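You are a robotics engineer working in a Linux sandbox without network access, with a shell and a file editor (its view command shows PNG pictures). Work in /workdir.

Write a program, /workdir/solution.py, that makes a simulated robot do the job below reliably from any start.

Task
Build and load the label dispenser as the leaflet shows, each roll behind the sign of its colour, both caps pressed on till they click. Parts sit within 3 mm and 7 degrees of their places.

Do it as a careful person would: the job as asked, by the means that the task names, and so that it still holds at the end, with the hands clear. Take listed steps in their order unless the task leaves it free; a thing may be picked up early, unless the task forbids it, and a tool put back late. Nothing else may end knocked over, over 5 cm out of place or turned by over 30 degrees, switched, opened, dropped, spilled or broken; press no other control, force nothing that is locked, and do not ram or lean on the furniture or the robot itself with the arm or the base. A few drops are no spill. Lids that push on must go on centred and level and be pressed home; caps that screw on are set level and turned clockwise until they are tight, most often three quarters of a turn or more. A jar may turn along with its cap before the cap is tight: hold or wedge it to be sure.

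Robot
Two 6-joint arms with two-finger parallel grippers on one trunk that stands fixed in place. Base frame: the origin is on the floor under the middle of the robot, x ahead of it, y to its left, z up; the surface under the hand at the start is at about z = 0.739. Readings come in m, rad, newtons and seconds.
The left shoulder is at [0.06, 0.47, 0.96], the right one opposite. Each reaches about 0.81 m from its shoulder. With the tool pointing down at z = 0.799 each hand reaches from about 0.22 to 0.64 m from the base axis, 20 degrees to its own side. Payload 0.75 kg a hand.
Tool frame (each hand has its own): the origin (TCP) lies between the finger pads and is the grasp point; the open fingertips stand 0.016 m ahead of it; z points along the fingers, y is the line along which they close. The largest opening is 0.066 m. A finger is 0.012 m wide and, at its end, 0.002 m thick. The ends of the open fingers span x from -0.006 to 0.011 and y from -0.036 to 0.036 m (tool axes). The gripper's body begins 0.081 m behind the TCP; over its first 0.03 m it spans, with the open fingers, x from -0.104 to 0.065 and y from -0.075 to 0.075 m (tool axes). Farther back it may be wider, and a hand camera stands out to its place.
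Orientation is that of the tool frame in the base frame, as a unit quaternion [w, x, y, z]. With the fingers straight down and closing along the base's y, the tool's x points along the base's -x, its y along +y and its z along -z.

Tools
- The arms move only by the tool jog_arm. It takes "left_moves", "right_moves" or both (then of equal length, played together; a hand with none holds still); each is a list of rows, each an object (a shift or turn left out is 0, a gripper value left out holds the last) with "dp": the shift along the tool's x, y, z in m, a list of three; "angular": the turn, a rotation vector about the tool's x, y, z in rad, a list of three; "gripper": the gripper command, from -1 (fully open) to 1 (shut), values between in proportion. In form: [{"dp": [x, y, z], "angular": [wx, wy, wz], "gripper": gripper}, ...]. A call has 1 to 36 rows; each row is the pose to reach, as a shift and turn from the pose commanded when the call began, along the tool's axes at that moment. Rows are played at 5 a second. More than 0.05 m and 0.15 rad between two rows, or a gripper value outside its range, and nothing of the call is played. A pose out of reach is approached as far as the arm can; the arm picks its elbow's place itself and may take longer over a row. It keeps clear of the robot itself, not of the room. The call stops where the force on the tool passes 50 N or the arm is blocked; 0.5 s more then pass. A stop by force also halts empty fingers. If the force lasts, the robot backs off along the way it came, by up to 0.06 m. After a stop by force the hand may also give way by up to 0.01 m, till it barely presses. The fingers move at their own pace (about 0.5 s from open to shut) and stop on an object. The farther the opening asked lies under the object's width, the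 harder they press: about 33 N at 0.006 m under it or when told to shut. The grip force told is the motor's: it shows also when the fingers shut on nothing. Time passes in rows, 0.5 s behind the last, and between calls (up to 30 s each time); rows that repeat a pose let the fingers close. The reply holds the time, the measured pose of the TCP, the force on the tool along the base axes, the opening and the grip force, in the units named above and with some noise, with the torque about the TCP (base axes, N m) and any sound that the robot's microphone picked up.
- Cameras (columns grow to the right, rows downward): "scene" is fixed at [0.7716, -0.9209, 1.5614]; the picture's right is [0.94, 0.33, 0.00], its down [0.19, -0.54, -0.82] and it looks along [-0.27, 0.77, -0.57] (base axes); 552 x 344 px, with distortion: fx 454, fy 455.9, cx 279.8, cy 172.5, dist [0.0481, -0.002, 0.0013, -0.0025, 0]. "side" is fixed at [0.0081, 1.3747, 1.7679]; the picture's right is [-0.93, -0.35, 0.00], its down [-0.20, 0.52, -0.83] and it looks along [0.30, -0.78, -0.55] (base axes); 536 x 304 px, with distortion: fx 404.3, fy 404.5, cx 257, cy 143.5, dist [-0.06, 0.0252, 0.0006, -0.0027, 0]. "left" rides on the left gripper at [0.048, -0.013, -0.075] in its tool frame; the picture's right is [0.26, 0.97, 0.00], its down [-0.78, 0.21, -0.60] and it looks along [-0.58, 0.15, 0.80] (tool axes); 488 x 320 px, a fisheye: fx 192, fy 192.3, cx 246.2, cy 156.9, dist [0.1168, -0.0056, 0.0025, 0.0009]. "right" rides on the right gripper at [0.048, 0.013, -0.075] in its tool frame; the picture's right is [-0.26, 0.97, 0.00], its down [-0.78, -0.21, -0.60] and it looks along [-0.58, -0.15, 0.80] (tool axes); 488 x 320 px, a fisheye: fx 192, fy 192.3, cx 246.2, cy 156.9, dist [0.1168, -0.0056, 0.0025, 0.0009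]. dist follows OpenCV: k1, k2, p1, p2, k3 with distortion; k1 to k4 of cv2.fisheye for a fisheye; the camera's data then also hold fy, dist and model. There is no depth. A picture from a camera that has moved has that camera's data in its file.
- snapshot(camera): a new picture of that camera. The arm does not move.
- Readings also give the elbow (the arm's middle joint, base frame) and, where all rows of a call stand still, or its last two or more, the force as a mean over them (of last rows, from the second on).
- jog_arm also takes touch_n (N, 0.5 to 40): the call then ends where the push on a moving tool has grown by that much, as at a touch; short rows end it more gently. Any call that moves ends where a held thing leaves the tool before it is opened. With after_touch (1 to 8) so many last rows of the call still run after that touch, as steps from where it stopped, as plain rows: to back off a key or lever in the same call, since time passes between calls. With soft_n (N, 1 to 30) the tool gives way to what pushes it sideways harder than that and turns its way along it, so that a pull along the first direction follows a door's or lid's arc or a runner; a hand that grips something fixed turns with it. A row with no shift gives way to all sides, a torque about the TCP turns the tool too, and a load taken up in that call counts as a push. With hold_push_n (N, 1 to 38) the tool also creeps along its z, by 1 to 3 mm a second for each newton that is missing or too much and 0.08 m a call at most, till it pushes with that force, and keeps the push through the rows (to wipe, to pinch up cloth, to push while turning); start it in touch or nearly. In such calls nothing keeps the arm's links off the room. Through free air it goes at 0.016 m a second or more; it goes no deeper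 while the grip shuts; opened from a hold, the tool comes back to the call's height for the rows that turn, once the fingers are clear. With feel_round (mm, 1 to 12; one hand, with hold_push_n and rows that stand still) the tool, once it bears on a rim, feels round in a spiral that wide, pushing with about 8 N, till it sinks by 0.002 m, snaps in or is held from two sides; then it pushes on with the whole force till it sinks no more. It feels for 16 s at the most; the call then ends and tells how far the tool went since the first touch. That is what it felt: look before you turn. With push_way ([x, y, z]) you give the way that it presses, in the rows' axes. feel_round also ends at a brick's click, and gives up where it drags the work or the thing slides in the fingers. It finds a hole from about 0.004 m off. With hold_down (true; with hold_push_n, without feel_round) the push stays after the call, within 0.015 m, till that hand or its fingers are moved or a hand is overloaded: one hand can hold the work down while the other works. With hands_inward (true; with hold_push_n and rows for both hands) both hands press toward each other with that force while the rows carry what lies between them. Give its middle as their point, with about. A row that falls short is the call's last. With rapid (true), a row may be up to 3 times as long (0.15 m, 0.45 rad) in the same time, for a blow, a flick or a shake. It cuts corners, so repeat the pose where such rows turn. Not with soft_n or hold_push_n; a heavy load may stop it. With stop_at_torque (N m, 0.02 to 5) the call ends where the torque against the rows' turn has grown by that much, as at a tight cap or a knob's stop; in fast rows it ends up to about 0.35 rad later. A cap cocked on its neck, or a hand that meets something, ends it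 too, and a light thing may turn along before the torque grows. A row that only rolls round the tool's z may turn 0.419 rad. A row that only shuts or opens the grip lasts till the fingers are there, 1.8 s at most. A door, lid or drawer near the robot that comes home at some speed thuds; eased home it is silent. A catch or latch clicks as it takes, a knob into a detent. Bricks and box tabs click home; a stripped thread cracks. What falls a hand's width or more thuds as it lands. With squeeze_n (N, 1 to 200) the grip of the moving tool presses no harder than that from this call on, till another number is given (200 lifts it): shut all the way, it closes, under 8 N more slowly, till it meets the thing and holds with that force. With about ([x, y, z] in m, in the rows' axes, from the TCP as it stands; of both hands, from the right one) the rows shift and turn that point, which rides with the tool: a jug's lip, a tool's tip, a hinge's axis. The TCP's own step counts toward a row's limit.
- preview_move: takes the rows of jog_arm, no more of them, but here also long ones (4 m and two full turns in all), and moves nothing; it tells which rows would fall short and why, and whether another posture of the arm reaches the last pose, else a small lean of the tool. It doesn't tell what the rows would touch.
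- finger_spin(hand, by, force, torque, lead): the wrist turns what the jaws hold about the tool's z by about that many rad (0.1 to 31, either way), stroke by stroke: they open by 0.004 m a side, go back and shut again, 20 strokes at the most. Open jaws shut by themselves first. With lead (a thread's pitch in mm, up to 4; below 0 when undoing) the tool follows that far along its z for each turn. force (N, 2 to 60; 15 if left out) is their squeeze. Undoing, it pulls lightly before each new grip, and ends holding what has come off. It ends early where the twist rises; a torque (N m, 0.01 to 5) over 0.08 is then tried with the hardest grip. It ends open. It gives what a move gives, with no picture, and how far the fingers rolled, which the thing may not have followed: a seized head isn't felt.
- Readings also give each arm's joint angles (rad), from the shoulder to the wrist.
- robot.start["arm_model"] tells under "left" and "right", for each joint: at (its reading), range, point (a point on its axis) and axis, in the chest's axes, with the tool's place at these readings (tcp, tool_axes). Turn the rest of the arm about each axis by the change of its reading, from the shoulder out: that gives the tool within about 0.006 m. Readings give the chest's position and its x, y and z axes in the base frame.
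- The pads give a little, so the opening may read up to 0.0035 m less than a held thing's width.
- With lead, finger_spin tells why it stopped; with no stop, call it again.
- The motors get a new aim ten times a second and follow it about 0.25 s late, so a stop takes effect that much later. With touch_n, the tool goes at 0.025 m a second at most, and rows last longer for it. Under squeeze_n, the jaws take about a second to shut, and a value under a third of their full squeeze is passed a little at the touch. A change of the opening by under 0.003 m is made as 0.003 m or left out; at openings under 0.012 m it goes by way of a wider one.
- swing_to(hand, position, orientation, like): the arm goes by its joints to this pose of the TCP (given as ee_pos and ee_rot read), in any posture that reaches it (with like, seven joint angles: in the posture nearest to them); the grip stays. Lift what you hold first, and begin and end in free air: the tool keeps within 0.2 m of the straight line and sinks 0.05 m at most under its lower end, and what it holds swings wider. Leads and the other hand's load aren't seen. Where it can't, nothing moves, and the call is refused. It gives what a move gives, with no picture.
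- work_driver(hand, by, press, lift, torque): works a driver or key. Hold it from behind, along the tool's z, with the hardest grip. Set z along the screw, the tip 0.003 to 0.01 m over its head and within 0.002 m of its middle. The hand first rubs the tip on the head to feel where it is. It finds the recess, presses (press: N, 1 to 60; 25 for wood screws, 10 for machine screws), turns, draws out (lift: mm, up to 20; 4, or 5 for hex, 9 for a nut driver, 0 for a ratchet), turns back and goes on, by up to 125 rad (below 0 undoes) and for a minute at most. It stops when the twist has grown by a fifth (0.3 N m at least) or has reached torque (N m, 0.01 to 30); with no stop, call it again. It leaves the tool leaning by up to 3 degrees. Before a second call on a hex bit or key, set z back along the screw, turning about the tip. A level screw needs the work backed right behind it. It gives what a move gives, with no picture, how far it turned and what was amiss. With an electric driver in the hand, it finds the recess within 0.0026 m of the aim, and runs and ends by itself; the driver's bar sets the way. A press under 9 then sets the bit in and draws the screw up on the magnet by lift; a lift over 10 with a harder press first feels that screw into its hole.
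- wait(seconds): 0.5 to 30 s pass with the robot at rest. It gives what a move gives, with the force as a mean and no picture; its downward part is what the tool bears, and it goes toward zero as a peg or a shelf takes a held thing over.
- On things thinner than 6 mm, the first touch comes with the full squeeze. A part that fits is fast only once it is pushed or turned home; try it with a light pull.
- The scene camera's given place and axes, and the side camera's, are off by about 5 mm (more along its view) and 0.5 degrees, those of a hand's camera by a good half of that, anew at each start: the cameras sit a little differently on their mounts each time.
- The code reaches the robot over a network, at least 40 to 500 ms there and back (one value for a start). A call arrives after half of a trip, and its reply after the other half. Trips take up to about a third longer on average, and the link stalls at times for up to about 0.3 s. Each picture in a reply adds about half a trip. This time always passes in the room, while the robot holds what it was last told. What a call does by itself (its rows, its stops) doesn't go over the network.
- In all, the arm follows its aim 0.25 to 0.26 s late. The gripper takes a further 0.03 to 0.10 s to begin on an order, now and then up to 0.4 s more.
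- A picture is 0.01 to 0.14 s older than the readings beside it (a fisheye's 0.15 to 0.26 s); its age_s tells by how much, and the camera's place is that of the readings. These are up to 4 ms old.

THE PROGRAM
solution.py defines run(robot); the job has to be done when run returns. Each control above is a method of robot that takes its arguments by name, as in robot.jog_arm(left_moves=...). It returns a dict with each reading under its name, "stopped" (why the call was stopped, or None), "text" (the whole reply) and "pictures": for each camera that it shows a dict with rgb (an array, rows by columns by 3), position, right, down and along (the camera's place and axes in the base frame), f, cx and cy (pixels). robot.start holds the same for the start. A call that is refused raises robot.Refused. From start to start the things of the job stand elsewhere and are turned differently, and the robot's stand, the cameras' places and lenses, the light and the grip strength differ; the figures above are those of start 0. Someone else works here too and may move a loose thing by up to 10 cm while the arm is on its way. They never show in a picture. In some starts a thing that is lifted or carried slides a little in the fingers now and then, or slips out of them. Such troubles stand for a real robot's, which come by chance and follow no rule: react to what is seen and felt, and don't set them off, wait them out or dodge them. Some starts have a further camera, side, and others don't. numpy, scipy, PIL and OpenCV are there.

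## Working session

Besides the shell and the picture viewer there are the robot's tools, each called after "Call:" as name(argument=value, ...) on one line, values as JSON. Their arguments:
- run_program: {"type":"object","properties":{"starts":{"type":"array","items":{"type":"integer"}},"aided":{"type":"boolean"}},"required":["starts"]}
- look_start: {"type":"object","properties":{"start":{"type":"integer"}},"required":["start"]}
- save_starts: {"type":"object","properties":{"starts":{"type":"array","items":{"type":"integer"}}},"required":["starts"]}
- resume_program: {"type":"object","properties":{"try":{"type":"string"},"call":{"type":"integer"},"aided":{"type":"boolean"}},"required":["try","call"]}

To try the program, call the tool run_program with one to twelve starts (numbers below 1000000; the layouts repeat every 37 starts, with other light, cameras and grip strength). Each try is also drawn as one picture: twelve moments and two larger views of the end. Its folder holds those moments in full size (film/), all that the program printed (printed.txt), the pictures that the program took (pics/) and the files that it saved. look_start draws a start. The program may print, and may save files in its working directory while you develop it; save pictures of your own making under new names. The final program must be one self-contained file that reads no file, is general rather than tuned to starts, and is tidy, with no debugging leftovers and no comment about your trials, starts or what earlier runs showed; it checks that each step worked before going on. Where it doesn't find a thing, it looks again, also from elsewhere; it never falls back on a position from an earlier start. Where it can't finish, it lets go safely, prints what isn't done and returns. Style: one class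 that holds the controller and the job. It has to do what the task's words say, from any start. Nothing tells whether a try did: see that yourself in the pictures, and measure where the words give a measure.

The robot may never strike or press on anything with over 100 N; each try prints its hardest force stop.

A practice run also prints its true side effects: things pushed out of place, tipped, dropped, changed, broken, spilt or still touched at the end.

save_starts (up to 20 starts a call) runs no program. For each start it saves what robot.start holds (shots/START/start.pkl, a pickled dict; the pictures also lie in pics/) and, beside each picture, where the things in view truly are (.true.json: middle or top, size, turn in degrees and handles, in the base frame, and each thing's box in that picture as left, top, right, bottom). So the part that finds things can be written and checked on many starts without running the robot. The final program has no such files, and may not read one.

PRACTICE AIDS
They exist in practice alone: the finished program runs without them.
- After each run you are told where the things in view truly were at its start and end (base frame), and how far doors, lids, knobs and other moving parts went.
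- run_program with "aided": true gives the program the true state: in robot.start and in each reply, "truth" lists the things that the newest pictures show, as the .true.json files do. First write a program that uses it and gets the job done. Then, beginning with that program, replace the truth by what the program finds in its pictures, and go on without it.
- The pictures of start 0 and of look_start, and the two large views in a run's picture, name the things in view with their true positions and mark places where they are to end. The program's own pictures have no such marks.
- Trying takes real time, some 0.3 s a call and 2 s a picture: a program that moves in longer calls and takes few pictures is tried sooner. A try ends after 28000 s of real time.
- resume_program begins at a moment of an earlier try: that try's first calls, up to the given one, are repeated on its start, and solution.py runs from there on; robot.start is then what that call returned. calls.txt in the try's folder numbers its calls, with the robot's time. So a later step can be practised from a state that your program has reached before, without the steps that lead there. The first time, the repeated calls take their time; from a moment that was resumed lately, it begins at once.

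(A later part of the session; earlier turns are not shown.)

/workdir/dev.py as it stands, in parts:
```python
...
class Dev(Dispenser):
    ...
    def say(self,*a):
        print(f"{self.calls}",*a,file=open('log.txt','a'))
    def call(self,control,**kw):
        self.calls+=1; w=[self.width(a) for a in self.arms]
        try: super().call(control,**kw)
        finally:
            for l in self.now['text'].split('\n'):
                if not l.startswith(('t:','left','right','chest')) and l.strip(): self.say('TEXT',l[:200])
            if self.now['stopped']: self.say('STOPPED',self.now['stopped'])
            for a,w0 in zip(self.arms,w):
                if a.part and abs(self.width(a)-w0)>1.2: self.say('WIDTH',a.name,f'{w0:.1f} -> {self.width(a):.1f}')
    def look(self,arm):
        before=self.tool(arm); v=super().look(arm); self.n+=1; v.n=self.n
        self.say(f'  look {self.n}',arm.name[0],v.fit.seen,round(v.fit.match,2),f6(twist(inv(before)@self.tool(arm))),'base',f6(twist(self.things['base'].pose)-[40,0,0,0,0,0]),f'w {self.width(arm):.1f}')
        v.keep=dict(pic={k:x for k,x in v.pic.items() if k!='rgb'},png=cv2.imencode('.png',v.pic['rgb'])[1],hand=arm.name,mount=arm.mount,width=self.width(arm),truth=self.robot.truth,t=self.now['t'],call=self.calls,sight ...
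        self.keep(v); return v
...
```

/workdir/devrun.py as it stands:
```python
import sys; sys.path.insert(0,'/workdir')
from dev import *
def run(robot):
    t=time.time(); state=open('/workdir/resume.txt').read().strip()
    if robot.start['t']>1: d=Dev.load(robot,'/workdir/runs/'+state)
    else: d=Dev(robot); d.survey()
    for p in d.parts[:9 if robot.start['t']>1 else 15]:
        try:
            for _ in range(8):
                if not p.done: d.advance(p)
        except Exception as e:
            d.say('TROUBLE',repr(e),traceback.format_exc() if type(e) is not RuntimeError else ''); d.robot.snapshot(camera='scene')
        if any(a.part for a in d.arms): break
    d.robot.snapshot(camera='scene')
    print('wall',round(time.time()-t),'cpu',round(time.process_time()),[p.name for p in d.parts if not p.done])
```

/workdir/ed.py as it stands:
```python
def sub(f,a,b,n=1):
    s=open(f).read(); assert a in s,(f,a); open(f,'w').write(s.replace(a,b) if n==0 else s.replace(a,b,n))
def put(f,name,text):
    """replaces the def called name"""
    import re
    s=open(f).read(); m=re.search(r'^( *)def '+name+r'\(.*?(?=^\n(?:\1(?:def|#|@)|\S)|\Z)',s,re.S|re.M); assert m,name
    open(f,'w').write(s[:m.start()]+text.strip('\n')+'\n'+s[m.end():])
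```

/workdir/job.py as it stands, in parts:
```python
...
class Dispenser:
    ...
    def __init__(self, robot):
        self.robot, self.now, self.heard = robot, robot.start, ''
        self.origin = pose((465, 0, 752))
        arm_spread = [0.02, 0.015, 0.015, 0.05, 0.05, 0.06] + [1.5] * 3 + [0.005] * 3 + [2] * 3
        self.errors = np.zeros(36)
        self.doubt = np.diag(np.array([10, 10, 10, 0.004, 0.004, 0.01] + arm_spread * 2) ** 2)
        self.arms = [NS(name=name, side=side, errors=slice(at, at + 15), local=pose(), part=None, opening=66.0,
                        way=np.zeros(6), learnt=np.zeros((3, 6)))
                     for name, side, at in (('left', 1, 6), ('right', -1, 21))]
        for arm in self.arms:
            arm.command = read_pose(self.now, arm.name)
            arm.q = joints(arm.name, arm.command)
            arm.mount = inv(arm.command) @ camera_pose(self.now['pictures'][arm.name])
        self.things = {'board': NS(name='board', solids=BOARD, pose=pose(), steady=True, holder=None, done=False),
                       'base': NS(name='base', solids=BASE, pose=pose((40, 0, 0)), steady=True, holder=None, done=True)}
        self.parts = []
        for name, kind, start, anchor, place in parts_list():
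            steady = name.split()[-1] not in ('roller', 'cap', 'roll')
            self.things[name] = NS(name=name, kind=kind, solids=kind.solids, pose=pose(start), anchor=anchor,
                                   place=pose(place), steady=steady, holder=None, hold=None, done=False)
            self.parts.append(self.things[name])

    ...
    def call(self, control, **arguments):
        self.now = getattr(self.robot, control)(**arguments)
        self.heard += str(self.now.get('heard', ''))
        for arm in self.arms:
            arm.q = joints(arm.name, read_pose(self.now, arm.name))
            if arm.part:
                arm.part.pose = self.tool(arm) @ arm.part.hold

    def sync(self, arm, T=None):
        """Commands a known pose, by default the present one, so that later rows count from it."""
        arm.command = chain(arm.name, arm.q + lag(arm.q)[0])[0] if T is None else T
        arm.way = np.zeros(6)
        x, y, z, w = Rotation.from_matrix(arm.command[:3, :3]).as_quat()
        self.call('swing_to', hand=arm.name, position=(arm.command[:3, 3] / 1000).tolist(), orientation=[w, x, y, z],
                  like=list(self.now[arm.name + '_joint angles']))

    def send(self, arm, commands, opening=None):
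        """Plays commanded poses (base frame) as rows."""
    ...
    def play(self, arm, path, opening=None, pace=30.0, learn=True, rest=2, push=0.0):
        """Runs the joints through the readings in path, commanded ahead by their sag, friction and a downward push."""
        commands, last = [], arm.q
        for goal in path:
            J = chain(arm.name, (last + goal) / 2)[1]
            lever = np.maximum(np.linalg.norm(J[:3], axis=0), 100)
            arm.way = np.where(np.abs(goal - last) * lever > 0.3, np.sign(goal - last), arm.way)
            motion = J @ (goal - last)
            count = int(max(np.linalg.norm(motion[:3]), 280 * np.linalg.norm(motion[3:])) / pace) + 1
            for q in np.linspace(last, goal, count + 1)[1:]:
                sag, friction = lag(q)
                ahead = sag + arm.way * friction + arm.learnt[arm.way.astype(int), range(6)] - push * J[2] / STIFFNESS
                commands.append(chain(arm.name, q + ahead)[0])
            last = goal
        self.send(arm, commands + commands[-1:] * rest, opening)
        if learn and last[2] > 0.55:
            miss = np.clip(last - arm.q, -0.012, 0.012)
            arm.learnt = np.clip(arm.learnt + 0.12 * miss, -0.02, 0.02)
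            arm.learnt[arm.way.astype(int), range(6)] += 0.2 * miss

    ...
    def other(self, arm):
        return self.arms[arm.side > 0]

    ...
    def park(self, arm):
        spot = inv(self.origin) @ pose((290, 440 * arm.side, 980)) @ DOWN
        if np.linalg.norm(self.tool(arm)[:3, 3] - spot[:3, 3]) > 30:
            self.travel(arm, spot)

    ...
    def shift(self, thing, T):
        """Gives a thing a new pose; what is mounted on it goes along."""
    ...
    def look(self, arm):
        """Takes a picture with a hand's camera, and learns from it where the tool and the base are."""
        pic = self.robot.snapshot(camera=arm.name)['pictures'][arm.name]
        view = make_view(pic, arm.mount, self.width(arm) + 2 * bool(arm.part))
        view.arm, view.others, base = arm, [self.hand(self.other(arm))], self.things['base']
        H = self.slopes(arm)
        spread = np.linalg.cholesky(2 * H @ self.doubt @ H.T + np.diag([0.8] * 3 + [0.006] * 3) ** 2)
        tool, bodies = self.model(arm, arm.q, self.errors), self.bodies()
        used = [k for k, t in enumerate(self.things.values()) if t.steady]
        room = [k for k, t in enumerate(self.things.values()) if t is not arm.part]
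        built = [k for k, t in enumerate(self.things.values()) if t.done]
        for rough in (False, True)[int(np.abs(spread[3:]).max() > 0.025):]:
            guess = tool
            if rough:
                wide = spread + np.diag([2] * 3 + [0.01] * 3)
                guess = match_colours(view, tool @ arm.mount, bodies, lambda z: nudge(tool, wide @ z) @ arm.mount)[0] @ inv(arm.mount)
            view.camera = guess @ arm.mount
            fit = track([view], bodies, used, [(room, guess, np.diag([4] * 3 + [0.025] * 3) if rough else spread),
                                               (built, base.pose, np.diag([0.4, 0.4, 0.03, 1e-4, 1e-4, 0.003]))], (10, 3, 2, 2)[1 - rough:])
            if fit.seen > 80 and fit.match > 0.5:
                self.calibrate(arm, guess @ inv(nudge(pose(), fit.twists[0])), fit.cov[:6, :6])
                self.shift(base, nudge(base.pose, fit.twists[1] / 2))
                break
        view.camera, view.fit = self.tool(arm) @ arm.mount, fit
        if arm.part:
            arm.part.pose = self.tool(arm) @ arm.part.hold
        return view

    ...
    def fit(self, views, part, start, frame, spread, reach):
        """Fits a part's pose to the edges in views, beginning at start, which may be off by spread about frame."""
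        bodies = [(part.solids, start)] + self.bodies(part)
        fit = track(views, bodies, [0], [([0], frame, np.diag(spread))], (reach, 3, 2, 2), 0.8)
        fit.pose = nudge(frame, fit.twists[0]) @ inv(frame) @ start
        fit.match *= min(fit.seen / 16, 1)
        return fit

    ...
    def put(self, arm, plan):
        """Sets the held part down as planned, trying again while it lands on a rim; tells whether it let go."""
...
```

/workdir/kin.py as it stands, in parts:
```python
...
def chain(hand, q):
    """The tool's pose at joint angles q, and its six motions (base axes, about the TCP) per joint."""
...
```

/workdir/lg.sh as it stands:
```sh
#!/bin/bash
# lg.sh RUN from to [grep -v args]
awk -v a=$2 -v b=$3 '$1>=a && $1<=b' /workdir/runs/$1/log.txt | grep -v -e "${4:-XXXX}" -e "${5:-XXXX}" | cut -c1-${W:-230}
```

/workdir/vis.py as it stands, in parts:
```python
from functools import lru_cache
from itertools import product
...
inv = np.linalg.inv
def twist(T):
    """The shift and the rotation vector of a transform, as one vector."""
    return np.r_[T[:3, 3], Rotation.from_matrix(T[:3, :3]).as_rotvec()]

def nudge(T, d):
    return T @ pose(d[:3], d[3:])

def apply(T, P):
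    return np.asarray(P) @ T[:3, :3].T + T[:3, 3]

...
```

```bash
cd /workdir && cp devrun.py solution.py && cat ed.py && cat > e1.py <<'E'
from ed import *
sub('vis.py','from functools','import re\nfrom functools')
sub('dev.py',"if not l.startswith(('t:','left','right','chest')) and l.strip()","if not l.startswith(('t:','left_','right_','chest','left joints allow','right joints allow','stops so far')) and l.strip()")
put('job.py','send','''    def send(self, arm, commands, opening=None, skips=4):
        """Plays commanded poses (base frame) as rows, going on behind a few that fall short."""
        poses = [arm.command]
        for T in commands:
            start, step = poses[-1], twist(inv(poses[-1]) @ T)
            count = int(max(np.linalg.norm(step[:3]) / 46, np.linalg.norm(step[3:]) / 0.14)) + 1
            poses += [nudge(start, step * (k + 1) / count) for k in range(count)]
        arm.opening = arm.opening if opening is None else opening
        for first in range(1, len(poses), 36):
            steps = [twist(inv(arm.command) @ T) for T in poses[first:first + 36]]
            rows = [dict(dp=(d[:3] / 1000).tolist(), angular=d[3:].tolist(), gripper=1 - arm.opening / 33) for d in steps]
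            self.call('jog_arm', **{arm.name + '_moves': rows})
            arm.command = poses[first + len(rows) - 1]
            stopped, short = self.now['stopped'], re.search(r'as far as the arm can: row (\\d+)', self.now['text'])
            if stopped or short:
                self.sync(arm)
                if stopped or not skips:
                    raise RuntimeError(stopped or f'the {arm.name} arm falls short')
                return self.send(arm, poses[first + int(short[1]) + 2:], skips=skips - 1)
''')
put('job.py','sync','''    def sync(self, arm):
        """Commands the present pose outright, so that later rows count from a known one."""
        arm.command, arm.way = chain(arm.name, arm.q + lag(arm.q)[0])[0], np.zeros(6)
        x, y, z, w = Rotation.from_matrix(arm.command[:3, :3]).as_quat()
        try:
            self.call('swing_to', hand=arm.name, position=(arm.command[:3, 3] / 1000).tolist(), orientation=[w, x, y, z],
                      like=list(self.now[arm.name + '_joint angles']))
            arm.synced = True
        except self.robot.Refused:
            arm.synced = False
''')
sub('job.py','''        commands, last = [], arm.q
''','''        if not arm.synced:
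            self.sync(arm)
        commands, last = [], arm.q
''')
sub('job.py','''        for arm in self.arms:
            self.sync(arm)
        for arm in self.arms:
            self.park(arm)
''','''        for arm in self.arms:
            self.park(arm)
''')
sub('job.py','way=np.zeros(6), learnt','synced=False, way=np.zeros(6), learnt')
sub('job.py','''            if fit.seen > 80 and fit.match > 0.5:
''','''            if fit.seen > (200 if rough else 40) and fit.match > 0.5:
''')
sub('job.py','''                self.shift(base, nudge(base.pose, fit.twists[1] / 2))
                break
''','''                self.shift(base, nudge(base.pose, fit.twists[1] / 2))
                break
            if fit.seen < 250:
                break
''')
sub('dev.py','    def look(self,arm):','''    def sync(self,arm):
        T=arm.command; super().sync(arm); self.say('SYNC',arm.name,arm.synced,'q',np.array2string(arm.q,precision=2),'wrist',apply(arm.command,(0,0,-HAND)).round(),'tcp',arm.command[:3,3].round(),'other',self.other(arm).command[:3,3].round())
    def look(self,arm):''')
E
python3 e1.py; sed -i 's/d.parts\[:9 if robot.start\[.t.\]>1 else 15\]/d.parts[:9]/' solution.py; cat solution.py | sed -n 7p
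```

```text
def sub(f,a,b,n=1):
    s=open(f).read(); assert a in s,(f,a); open(f,'w').write(s.replace(a,b) if n==0 else s.replace(a,b,n))
def put(f,name,text):
    """replaces the def called name"""
    import re
    s=open(f).read(); m=re.search(r'^( *)def '+name+r'\(.*?(?=^\n(?:\1(?:def|#|@)|\S)|\Z)',s,re.S|re.M); assert m,name
    open(f,'w').write(s[:m.start()]+text.strip('\n')+'\n'+s[m.end():])
    for p in d.parts[:9]:
```

Call:
run_program(starts=[3,7,9,12], aided=true)

```text
start 3: the program ran to its end; ended at 767 s after 359 calls; force stops 0; side effects: none; picture: runs/019_start3/film.png
truly, at the start (base frame, m): divider plate middle [0.493, 0.258, 0.783], turned -94.0 degrees; divider plate middle [0.49, 0.214, 0.783], turned -94.0 degrees; divider plate middle [0.486, 0.169, 0.783], turned -94.0 degrees; divider plate middle [0.483, 0.124, 0.783], turned -94.0 degrees; roller middle [0.315, 0.204, 0.772], turned -94.0 degrees; roller middle [0.371, 0.2, 0.772], turned -94.0 degrees; sticker roll middle [0.46, -0.333, 0.791], turned -94.0 degrees; lane sign middle [0.35, -0.401, 0.773], turned -94.0 degrees; sticker roll middle [0.454, -0.418, 0.791], turned -94.0 degrees; lane sign middle [0.361, -0.251, 0.773], turned -94.0 degrees; sticker roll middle [0.466, -0.248, 0.791], turned -94.0 degrees; lane sign middle [0.356, -0.326, 0.773], turned -94.0 degrees; guide bar middle [0.29, -0.055, 0.77], turned -94.0 degrees; push cap middle [0.28, -0.255, 0.765], turned -94.0 degrees; push cap middle [0.275, -0.325, 0.765], turned -94.0 degrees; dispenser base middle [0.434, -0.066, 0.78], turned -94.0 degrees
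truly, at the end (base frame, m): divider plate middle [0.465, 0.023, 0.789], turned -94.0 degrees; divider plate middle [0.46, -0.038, 0.789], turned -94.0 degrees; divider plate middle [0.456, -0.097, 0.789], turned 86.0 degrees; divider plate middle [0.452, -0.157, 0.789], turned 86.0 degrees; roller middle [0.484, -0.068, 0.807], turned -94.0 degrees; roller middle [0.433, -0.065, 0.807], turned -94.0 degrees; sticker roll middle [0.46, -0.333, 0.791], turned -94.0 degrees; lane sign middle [0.35, -0.401, 0.773], turned -94.0 degrees; sticker roll middle [0.454, -0.418, 0.791], turned -94.0 degrees; lane sign middle [0.361, -0.251, 0.773], turned -94.0 degrees; sticker roll middle [0.466, -0.248, 0.791], turned -94.0 degrees; lane sign middle [0.356, -0.326, 0.773], turned -94.0 degrees; guide bar middle [0.371, -0.061, 0.79], turned -94.0 degrees; push cap middle [0.378, 0.037, 0.805], turned 176.0 degrees; push cap middle [0.364, -0.159, 0.805], turned -64.0 degrees; dispenser base middle [0.434, -0.066, 0.78], turned -94.0 degrees
wall 835 cpu 79 ['yellow roll', 'red roll', 'green roll', 'red sign', 'yellow sign', 'green sign']

start 7: the program ran to its end; ended at 95 s after 33 calls; force stops 0; side effects: none; picture: runs/019_start7/film.png
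truly, at the start (base frame, m): divider plate middle [0.518, 0.362, 0.784], turned -87.0 degrees; divider plate middle [0.521, 0.317, 0.784], turned -87.0 degrees; divider plate middle [0.523, 0.272, 0.784], turned -87.0 degrees; divider plate middle [0.525, 0.227, 0.784], turned -87.0 degrees; roller middle [0.349, 0.286, 0.772], turned -87.0 degrees; roller middle [0.405, 0.289, 0.772], turned -87.0 degrees; sticker roll middle [0.558, -0.229, 0.791], turned -87.0 degrees; lane sign middle [0.457, -0.309, 0.774], turned -87.0 degrees; sticker roll middle [0.562, -0.314, 0.791], turned -87.0 degrees; lane sign middle [0.449, -0.159, 0.774], turned -87.0 degrees; sticker roll middle [0.554, -0.144, 0.791], turned -87.0 degrees; lane sign middle [0.453, -0.234, 0.774], turned -87.0 degrees; guide bar middle [0.355, 0.026, 0.77], turned -87.0 degrees; push cap middle [0.37, -0.173, 0.765], turned -87.0 degrees; push cap middle [0.374, -0.243, 0.765], turned -87.0 degrees; dispenser base middle [0.5, 0.033, 0.781], turned -87.0 degrees
truly, at the end (base frame, m): divider plate middle [0.518, 0.362, 0.784], turned -87.0 degrees; divider plate middle [0.521, 0.317, 0.784], turned -87.0 degrees; divider plate middle [0.523, 0.272, 0.784], turned -87.0 degrees; divider plate middle [0.507, 0.229, 0.794], turned -86.0 degrees; roller middle [0.349, 0.286, 0.772], turned -87.0 degrees; roller middle [0.405, 0.289, 0.772], turned -87.0 degrees; sticker roll middle [0.558, -0.229, 0.791], turned -87.0 degrees; lane sign middle [0.457, -0.309, 0.774], turned -87.0 degrees; sticker roll middle [0.562, -0.314, 0.791], turned -87.0 degrees; lane sign middle [0.449, -0.159, 0.774], turned -87.0 degrees; sticker roll middle [0.554, -0.144, 0.791], turned -87.0 degrees; lane sign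 middle [0.453, -0.234, 0.774], turned -87.0 degrees; guide bar middle [0.355, 0.026, 0.77], turned -87.0 degrees; push cap middle [0.37, -0.173, 0.765], turned -87.0 degrees; push cap middle [0.374, -0.243, 0.765], turned -87.0 degrees; dispenser base middle [0.5, 0.033, 0.781], turned -87.0 degrees
wall 69 cpu 10 ['divider 1', 'divider 2', 'divider 3', 'divider 4', 'far roller', 'near roller', 'guide bar', 'left cap', 'right cap', 'yellow roll', 'red roll', 'green roll', 'red sign', 'yellow sign', 'green sign']

start 9: the program ran to its end; ended at 502 s after 273 calls; force stops 0; side effects: ld cheek0 is still touched; picture: runs/019_start9/film.png
truly, at the start (base frame, m): divider plate middle [0.513, 0.353, 0.785], turned -91.0 degrees; divider plate middle [0.512, 0.308, 0.785], turned -91.0 degrees; divider plate middle [0.511, 0.263, 0.785], turned -91.0 degrees; divider plate middle [0.511, 0.218, 0.785], turned -91.0 degrees; roller middle [0.339, 0.288, 0.774], turned -91.0 degrees; roller middle [0.395, 0.287, 0.774], turned -91.0 degrees; sticker roll middle [0.514, -0.24, 0.793], turned -91.0 degrees; lane sign middle [0.408, -0.313, 0.775], turned -91.0 degrees; sticker roll middle [0.514, -0.344, 0.793], turned -91.0 degrees; lane sign middle [0.411, -0.163, 0.775], turned -91.0 degrees; sticker roll middle [0.516, -0.155, 0.793], turned -91.0 degrees; lane sign middle [0.409, -0.238, 0.775], turned -91.0 degrees; guide bar middle [0.328, 0.028, 0.772], turned -91.0 degrees; push cap middle [0.33, -0.172, 0.767], turned -91.0 degrees; push cap middle [0.329, -0.242, 0.767], turned -91.0 degrees; dispenser base middle [0.473, 0.026, 0.782], turned -91.0 degrees
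truly, at the end (base frame, m): divider plate middle [0.497, 0.117, 0.795], turned -91.0 degrees; divider plate middle [0.497, 0.056, 0.791], turned -91.0 degrees; divider plate middle [0.497, -0.004, 0.791], turned -91.0 degrees; divider plate middle [0.495, -0.064, 0.791], turned 90.0 degrees; roller middle [0.338, 0.288, 0.774], turned -91.0 degrees; roller middle [0.394, 0.287, 0.774], turned -91.0 degrees; sticker roll middle [0.514, -0.24, 0.793], turned -91.0 degrees; lane sign middle [0.408, -0.313, 0.775], turned -91.0 degrees; sticker roll middle [0.514, -0.344, 0.793], turned -91.0 degrees; lane sign middle [0.41, -0.163, 0.775], turned -91.0 degrees; sticker roll middle [0.516, -0.155, 0.793], turned -91.0 degrees; lane sign middle [0.409, -0.238, 0.775], turned -91.0 degrees; guide bar middle [0.328, 0.028, 0.772], turned -91.0 degrees; push cap middle [0.33, -0.172, 0.767], turned -91.0 degrees; push cap middle [0.329, -0.242, 0.767], turned -91.0 degrees; dispenser base middle [0.473, 0.026, 0.782], turned -91.0 degrees
wall 674 cpu 38 ['divider 4', 'far roller', 'near roller', 'guide bar', 'left cap', 'right cap', 'yellow roll', 'red roll', 'green roll', 'red sign', 'yellow sign', 'green sign']

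start 12: the program ran to its end; ended at 548 s after 271 calls; force stops 0; side effects: ld cap0 is still touched; picture: runs/019_start12/film.png
truly, at the start (base frame, m): divider plate middle [0.495, 0.435, 0.775], turned -83.0 degrees; divider plate middle [0.501, 0.39, 0.775], turned -83.0 degrees; divider plate middle [0.506, 0.345, 0.775], turned -83.0 degrees; divider plate middle [0.511, 0.301, 0.775], turned -83.0 degrees; roller middle [0.332, 0.347, 0.763], turned -83.0 degrees; roller middle [0.387, 0.354, 0.763], turned -83.0 degrees; sticker roll middle [0.576, -0.152, 0.782], turned -83.0 degrees; lane sign middle [0.48, -0.239, 0.765], turned -83.0 degrees; sticker roll middle [0.586, -0.237, 0.782], turned -83.0 degrees; lane sign middle [0.462, -0.09, 0.765], turned -83.0 degrees; sticker roll middle [0.565, -0.068, 0.782], turned -83.0 degrees; lane sign middle [0.471, -0.165, 0.765], turned -83.0 degrees; guide bar middle [0.355, 0.088, 0.761], turned -83.0 degrees; push cap middle [0.384, -0.11, 0.756], turned -83.0 degrees; push cap middle [0.373, -0.179, 0.756], turned 43.0 degrees; dispenser kit board middle [0.46, 0.101, 0.749], turned -83.0 degrees
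truly, at the end (base frame, m): divider plate middle [0.512, 0.198, 0.781], turned -83.0 degrees; divider plate middle [0.519, 0.138, 0.781], turned -83.0 degrees; divider plate middle [0.527, 0.078, 0.781], turned -83.0 degrees; divider plate middle [0.534, 0.019, 0.781], turned -83.0 degrees; roller middle [0.548, 0.111, 0.798], turned -83.0 degrees; roller middle [0.496, 0.107, 0.798], turned -83.0 degrees; sticker roll middle [0.576, -0.152, 0.782], turned -83.0 degrees; lane sign middle [0.48, -0.239, 0.765], turned -83.0 degrees; sticker roll middle [0.586, -0.237, 0.782], turned -83.0 degrees; lane sign middle [0.462, -0.09, 0.765], turned -83.0 degrees; sticker roll middle [0.565, -0.068, 0.782], turned -83.0 degrees; lane sign middle [0.471, -0.165, 0.765], turned -83.0 degrees; guide bar middle [0.436, 0.097, 0.781], turned -83.0 degrees; push cap middle [0.424, 0.194, 0.834], turned 82.0 degrees; push cap middle [0.373, -0.179, 0.756], turned 43.0 degrees; dispenser kit board middle [0.46, 0.101, 0.749], turned -83.0 degrees
wall 590 cpu 40 ['left cap', 'right cap', 'yellow roll', 'red roll', 'green roll', 'red sign', 'yellow sign', 'green sign']
```

```bash
cd /workdir && for d in runs/019*; do echo == $d; grep -h -e TEXT -e SYNC -e TROUBLE -e PRESS $d/log.txt | cut -c1-220 | head -24; done
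```

```text
== runs/019_start12
1 SYNC left True q [ 0.58 -0.    1.76 -0.    1.4   0.58] wrist [ 353.  277. 1212.] tcp [ 354.  276. 1013.] other [ 279.  -74. 1084.]
3 SYNC right True q [1.07 0.36 0.99 0.   1.8  1.06] wrist [ 277.  -77. 1294.] tcp [ 278.  -76. 1095.] other [291. 440. 985.]
220 TEXT right hand out of reach, approached as far as the arm can: row 1 (row 1: the arm would meet the robot's body; short by 0.024 m and 0.07 rad)
221 SYNC right True q [ 1.39  0.68  1.63 -1.62  0.99 -0.23] wrist [141. -19. 962.] tcp [321.  38. 897.] other [440.  97. 850.]
222 TEXT right hand out of reach, approached as far as the arm can: row 1 (row 1: the arm would meet the robot's body; short by 0.019 m and 0.052 rad)
223 SYNC right True q [ 1.4   0.68  1.63 -1.62  0.99 -0.23] wrist [137. -18. 961.] tcp [317.  41. 897.] other [440.  97. 850.]
224 TEXT right hand out of reach, approached as far as the arm can: row 1 (row 1: the arm would meet the robot's body; short by 0.016 m and 0.052 rad)
225 SYNC right True q [ 1.41  0.68  1.63 -1.63  0.99 -0.23] wrist [134. -18. 961.] tcp [313.  44. 897.] other [440.  97. 850.]
260 TEXT right hand out of reach, approached as far as the arm can: row 31 (row 31: the arm would meet the other arm; short by 0.009 m and 0.035 rad)
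261 TEXT right hand out of reach, approached as far as the arm can: row 31 (row 31: the arm would meet the other arm; short by 0.009 m and 0.035 rad)
261 SYNC right False q [ 1.32  0.73  1.11 -1.22  1.09 -0.69] wrist [ 190.   46. 1077.] tcp [369.  78. 995.] other [427. 187. 847.]
262 TEXT right hand out of reach, approached as far as the arm can: row 1 (row 1: the arm would meet the other arm; short by 0.023 m and 0.07 rad)
263 SYNC right True q [ 1.34  0.74  1.11 -1.23  1.09 -0.7 ] wrist [ 185.   49. 1072.] tcp [365.  84. 993.] other [427. 187. 847.]
264 TEXT right hand out of reach, approached as far as the arm can: row 1 (row 1: the arm would meet the other arm; short by 0.037 m and 0.105 rad)
265 SYNC right True q [ 1.34  0.74  1.11 -1.23  1.08 -0.7 ] wrist [ 184.   49. 1072.] tcp [364.  84. 992.] other [427. 187. 847.]
266 TEXT right hand out of reach, approached as far as the arm can: row 1 (row 1: the arm would meet the other arm; short by 0.036 m and 0.105 rad)
267 SYNC right True q [ 1.34  0.74  1.11 -1.23  1.08 -0.7 ] wrist [ 182.   49. 1072.] tcp [362.  86. 993.] other [427. 187. 847.]
268 TEXT right hand out of reach, approached as far as the arm can: row 1 (row 1: the arm would meet the other arm; short by 0.037 m and 0.105 rad)
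269 SYNC right True q [ 1.34  0.74  1.11 -1.23  1.08 -0.7 ] wrist [ 183.   49. 1072.] tcp [362.  86. 991.] other [427. 187. 847.]
269 TROUBLE RuntimeError('the right arm falls short') 
== runs/019_start3
1 SYNC left True q [ 1.05  0.22  1.25 -0.    1.68  1.05] wrist [ 268.  107. 1277.] tcp [ 269.  105. 1077.] other [ 351. -226. 1054.]
3 SYNC right True q [0.7  0.08 1.5  0.   1.58 0.69] wrist [ 350. -227. 1262.] tcp [ 351. -226. 1062.] other [291. 440. 985.]
246 TEXT left hand out of reach, approached as far as the arm can: row 13 (row 13: the arm would meet the robot's body; short by 0.023 m and 0.017 rad)
247 SYNC left True q [ 1.57  0.53  1.87 -1.78  1.07 -0.83] wrist [ 63.  64. 974.] tcp [234. -29. 930.] other [375. -59. 857.]
248 TEXT left hand out of reach, approached as far as the arm can: row 1 (row 1: the arm would meet the robot's body; short by 0.023 m and 0.017 rad)
249 SYNC left True q [ 1.56  0.53  1.88 -1.8   1.07 -0.81] wrist [ 63.  64. 973.] tcp [234. -29. 930.] other [375. -59. 857.]
314 TEXT heard: snap
315   PRESS l0:[ 0.9 -0.1 18.1]F8 l8:[ 1.   0.  18.1]F15 l12:[ 0.3  0.3 17.2]F18
357 TEXT heard: snap
358   PRESS r0:[ 1.3  0.8 17.5]F9 r16:[ 1.7  0.8 17.4]F23 r20:[ 1.4  0.1 16.5]F23
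== runs/019_start7
1 SYNC left True q [ 0.69  0.06  1.43 -0.    1.67  0.69] wrist [ 346.  233. 1290.] tcp [ 347.  232. 1090.] other [ 328. -130. 1057.]
3 SYNC right True q [0.9  0.27 1.23 0.   1.66 0.9 ] wrist [ 327. -132. 1267.] tcp [ 328. -130. 1067.] other [291. 440. 985.]
30 TEXT stopped in row 5 (left hand): the held thing left the tool; the commanded pose is now the measured one
31 SYNC left True q [ 0.6   0.35  1.69 -0.34  0.78 -2.27] wrist [ 411.  228. 1093.] tcp [496. 226. 912.] other [ 293. -448.  984.]
31 TROUBLE RuntimeError('stopped in row 5 (left hand): the held thing left the tool; the commanded pose is now the measured one') 
== runs/019_start9
1 SYNC left True q [0.71 0.13 1.4  0.   1.63 0.7 ] wrist [ 358.  214. 1270.] tcp [ 359.  213. 1070.] other [ 391. -144.  972.]
3 SYNC right True q [ 0.78  0.39  1.32 -0.    1.44  0.77] wrist [ 390. -144. 1183.] tcp [ 392. -143.  983.] other [291. 440. 985.]
271 TROUBLE RuntimeError('the divider 4 does not go in') 
```

```bash
cd /workdir && W=250 ./lg.sh 019_start9 140 215 'look ' settle; python3 err.py 019_start9 'divider 4' 160 200
```

```text
143   SEAT divider 3 True 147 0.71 [-0.1 0.0 0.0 | 4 -0 -0] 147 0.76 [-0.5 0.2 1.1 | 5 -8 1]
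143 plan divider 4 0.1s cost 0.2 left at [ 0.  0. 38.] dir [9.9 0. ] cam 66
147     sight divider 4 True 73 0.82 [0.3 -0.0 0.0 | -0 0 -0] 73 0.85 [0.3 -0.0 0.2 | -0 -0 -0] at [75.3 327.5 0.0 | -0 0 -0]
149     sight divider 4 True 83 0.71 [-0.0 -0.0 0.0 | -0 0 -1] 83 0.71 [-0.1 -0.0 0.2 | -0 0 -1] at [75.2 327.5 0.0 | -0 0 -1]
153     sight divider 4 False 89 0.39 [0.3 0.1 -0.4 | -1 16 -0] 84 0.44 [0.7 -0.3 2.1 | -19 32 -1] at [75.8 326.0 24.1 | -5 -2 1]
153   TOOK divider 4 w 4.0 slip [0.4 0.0 1.0 | 0 -1 0]
153 plan divider 4 0.0s cost 0.1 left at [ 0.4  0.  39. ] dir [10.  -0.3] cam 65
157     sight divider 4 False 151 0.37 [0.8 -0.2 0.1 | 4 -8 -4] 148 0.43 [0.1 -0.9 -1.4 | -12 40 -7] at [60.1 92.5 43.6 | -1 0 -4]
160     sight divider 4 False 164 0.19 [0.1 0.2 -0.7 | -3 24 2] 160 0.44 [1.4 -1.0 4.3 | 9 18 -5] at [64.1 90.9 29.0 | 4 -1 -3]
166   LOWER 10:(2.0 -3.6 20.8 F19) P2_20:(0.7 0.1 20.7 F-0)  -8 -2 2]
168     sight divider 4 False 163 0.35 [1.3 -0.4 1.5 | 4 7 -3] 161 0.40 [1.1 -0.8 3.1 | 1 30 1] at [64.7 90.2 26.9 | -6 -2 4]
168   SUNK False [0.8 0.3 20.9 | -6 -2 4]
172     sight divider 4 False 166 0.23 [1.4 -0.5 1.6 | 5 -4 -5] 157 0.37 [1.1 -0.8 3.4 | 11 24 1] at [64.2 90.6 27.5 | -4 1 6]
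178   LOWER 11:(1.9 -2.6 20.5 F22) P2_20:(1.2 -1.1 19.9 F1)  -1 1 -6]
180     sight divider 4 False 168 0.26 [0.8 -0.0 -0.1 | 1 -16 -2] 157 0.34 [0.9 -0.7 1.7 | -17 27 -2] at [64.9 89.1 26.4 | -2 -1 -6]
180   SUNK False [1.0 -0.9 20.4 | -2 -1 -6]
184     sight divider 4 False 168 0.28 [0.9 -0.3 0.2 | 4 12 -3] 161 0.39 [1.1 -0.7 4.1 | -6 30 0] at [65.0 89.6 28.5 | -0 2 1]
190   LOWER 11:(2.2 -3.4 20.2 F23) P2_20:(0.4 0.5 19.7 F2)  -0 2 1]
192     sight divider 4 False 169 0.29 [1.1 -0.5 0.8 | 5 4 -5] 163 0.38 [0.6 -0.9 2.1 | 9 34 -0] at [64.3 90.6 25.6 | -1 4 3]
192   SUNK False [0.5 0.6 19.6 | -1 4 3]
196     sight divider 4 False 167 0.18 [0.5 -0.0 -0.2 | 0 -2 -1] 166 0.25 [0.7 -0.4 2.9 | -12 4 -17] at [63.5 92.8 26.8 | -1 -1 5]
202   LOWER 10:(2.1 -3.1 19.4 F25) P2_19:(0.6 -0.3 18.9 F2)  -0 2 -1]
204     sight divider 4 False 166 0.35 [1.0 -0.5 0.6 | 5 8 -4] 163 0.39 [-0.3 -0.9 1.8 | 2 57 -3] at [64.4 90.4 24.8 | 0 2 -0]
204   SUNK False [0.6 0.3 18.9 | 0 2 -1]
208     sight divider 4 False 165 0.18 [0.7 0.1 0.4 | -1 1 0] 159 0.35 [0.5 -1.2 2.2 | 23 26 -3] at [63.9 91.7 25.7 | 4 7 2]
214   LOWER 10:(2.2 -2.1 18.8 F22) P2_18:(1.3 0.6 18.4 F4)  -2 -7 -1]
179 [63.7 89.3 34.4] [ 1.4 -0.4 18.9]
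180 [63.7 89.3 34.4] [ 1.4 -0.4 18.9]
183 [64.7 89.3 36.4] [ 0.2  0.5 19.7]
184 [64.7 89.3 36.4] [ 0.2  0.5 19.7]
191 [63.7 90.3 33.4] [ 0.7  0.2 19.7]
192 [63.7 90.3 34.4] [ 0.7  0.2 18.7]
195 [63.6 91.3 35.4] [-0.2  1.6 18.9]
196 [63.6 91.3 35.4] [-0.2  1.6 18.9]
```

```bash
cd /workdir && grep -h WIDTH runs/01[79]*/log.txt; ./lg.sh 017_start15 368 388 'settle' | cut -c1-200; ./lg.sh 019_start7 24 31 settle; ./lg.sh 017_start11 208 216
```

```text
216 WIDTH left 11.1 -> 0.0
30 WIDTH left 3.9 -> 0.0
371   look 118 r 699 0.88 [0.2 0.2 -0.1 | 1 -1 0] base [0.4 0.1 0.0 | -0 -0 4] w 45.5
371     sight red roll True 124 0.94 [0.6 0.1 -1.0 | 1 0 0] 124 0.94 [0.7 0.2 -1.2 | 6 0 2] at [85.2 -265.9 59.2 | -2 5 -8]
371   TOOK red roll w 45.5 slip [-0.2 0.1 -1.7 | -1 -3 0]
371 plan red roll 0.3s cost 9.3 right at [-0.3  0.1 26.3] dir [ 9.8 -0.2] cam 82 HANDOVER [-26.3   0.   -9.6]
374   look 119 r 168 0.9 [-0.2 0.1 0.2 | -2 -2 -1] base [0.4 0.1 0.0 | -0 -0 4] w 45.5
374     sight red roll True 133 0.91 [0.0 0.0 -0.0 | 1 0 0] 133 0.90 [0.0 0.1 -0.0 | 10 -0 4] at [-139.5 28.2 186.7 | -324 1950 -1998]
377   look 120 l 78 0.99 [0.0 -0.0 -0.0 | -0 0 0] base [0.4 0.1 0.0 | -0 -0 4] w 65.7
377     sight red roll True 120 0.77 [-0.6 -0.2 0.7 | -2 0 -7] 120 0.86 [-1.2 -0.1 -1.6 | -2 0 -4] at [-138.6 27.9 187.0 | -331 1953 -2000]
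382   look 121 l 66 1.0 [0.0 0.0 0.0 | -0 0 -0] base [0.4 0.1 0.0 | -0 -0 4] w 59.7
382     sight red roll True 131 0.93 [0.2 -0.2 -1.5 | -3 -0 1] 131 0.91 [0.2 -0.2 -1.6 | -3 -14 2] at [-139.4 29.2 187.1 | -332 1956 -1997]
388 TROUBLE RuntimeError('the fingers missed the red roll') 
29   look 9 l 1062 0.91 [-0.2 -0.2 0.1 | -2 -2 0] base [-0.0 0.2 -0.0 | 0 0 1] w 3.9
29     sight divider 1 True 73 0.91 [-0.1 0.0 -0.3 | 1 4 -0] 73 0.90 [-0.2 0.1 -0.1 | 3 12 -3] at [72.2 194.1 19.1 | 8 2 -3]
29   TOOK divider 1 w 3.9 slip [0.6 -0.0 -0.2 | -1 4 -1]
29 plan divider 1 0.2s cost 5.5 left at [-19.3   0.   32.9] dir [23.8  0.3] cam 88 HANDOVER [20.  0. 33.]
30 TEXT stopped in row 5 (left hand): the held thing left the tool; the commanded pose is now the measured one
30 STOPPED stopped in row 5 (left hand): the held thing left the tool; the commanded pose is now the measured one
30 WIDTH left 3.9 -> 0.0
31 SYNC left True q [ 0.6   0.35  1.69 -0.34  0.78 -2.27] wrist [ 411.  228. 1093.] tcp [496. 226. 912.] other [ 293. -448.  984.]
31 TROUBLE RuntimeError('stopped in row 5 (left hand): the held thing left the tool; the commanded pose is now the measured one') 
211   look 70 l 419 0.91 [0.2 0.1 0.5 | 5 -1 -3] base [0.0 -0.2 0.0 | -0 -0 1] w 42.0
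211     sight near roller True 34 0.94 [0.0 -0.0 -0.0 | -0 -0 0] 34 0.94 [0.4 0.2 -0.1 | -1 -0 4] at [-42.0 260.0 16.0 | -0 -0 0]
212     settle [1.1 -0.9 2.6 | -4 -10 4]
213   look 71 l 405 0.84 [-0.1 0.2 0.1 | -1 2 1] base [0.0 -0.2 0.0 | -0 -0 1] w 26.1
213     sight near roller True 34 1.00 [-0.1 0.2 0.0 | -0 -0 1] 34 1.00 [-0.1 0.4 -0.1 | -1 -0 1] at [-42.1 260.2 16.0 | -0 0 1]
214     settle [-0.4 0.7 -0.6 | 2 3 3]
216 TEXT stopped in row 6 (left hand): the held thing left the tool; the commanded pose is now the measured one
216 STOPPED stopped in row 6 (left hand): the held thing left the tool; the commanded pose is now the measured one
216 WIDTH left 11.1 -> 0.0
216 TROUBLE RuntimeError('stopped in row 6 (left hand): the held thing left the tool; the commanded pose is now the measured one') 
```

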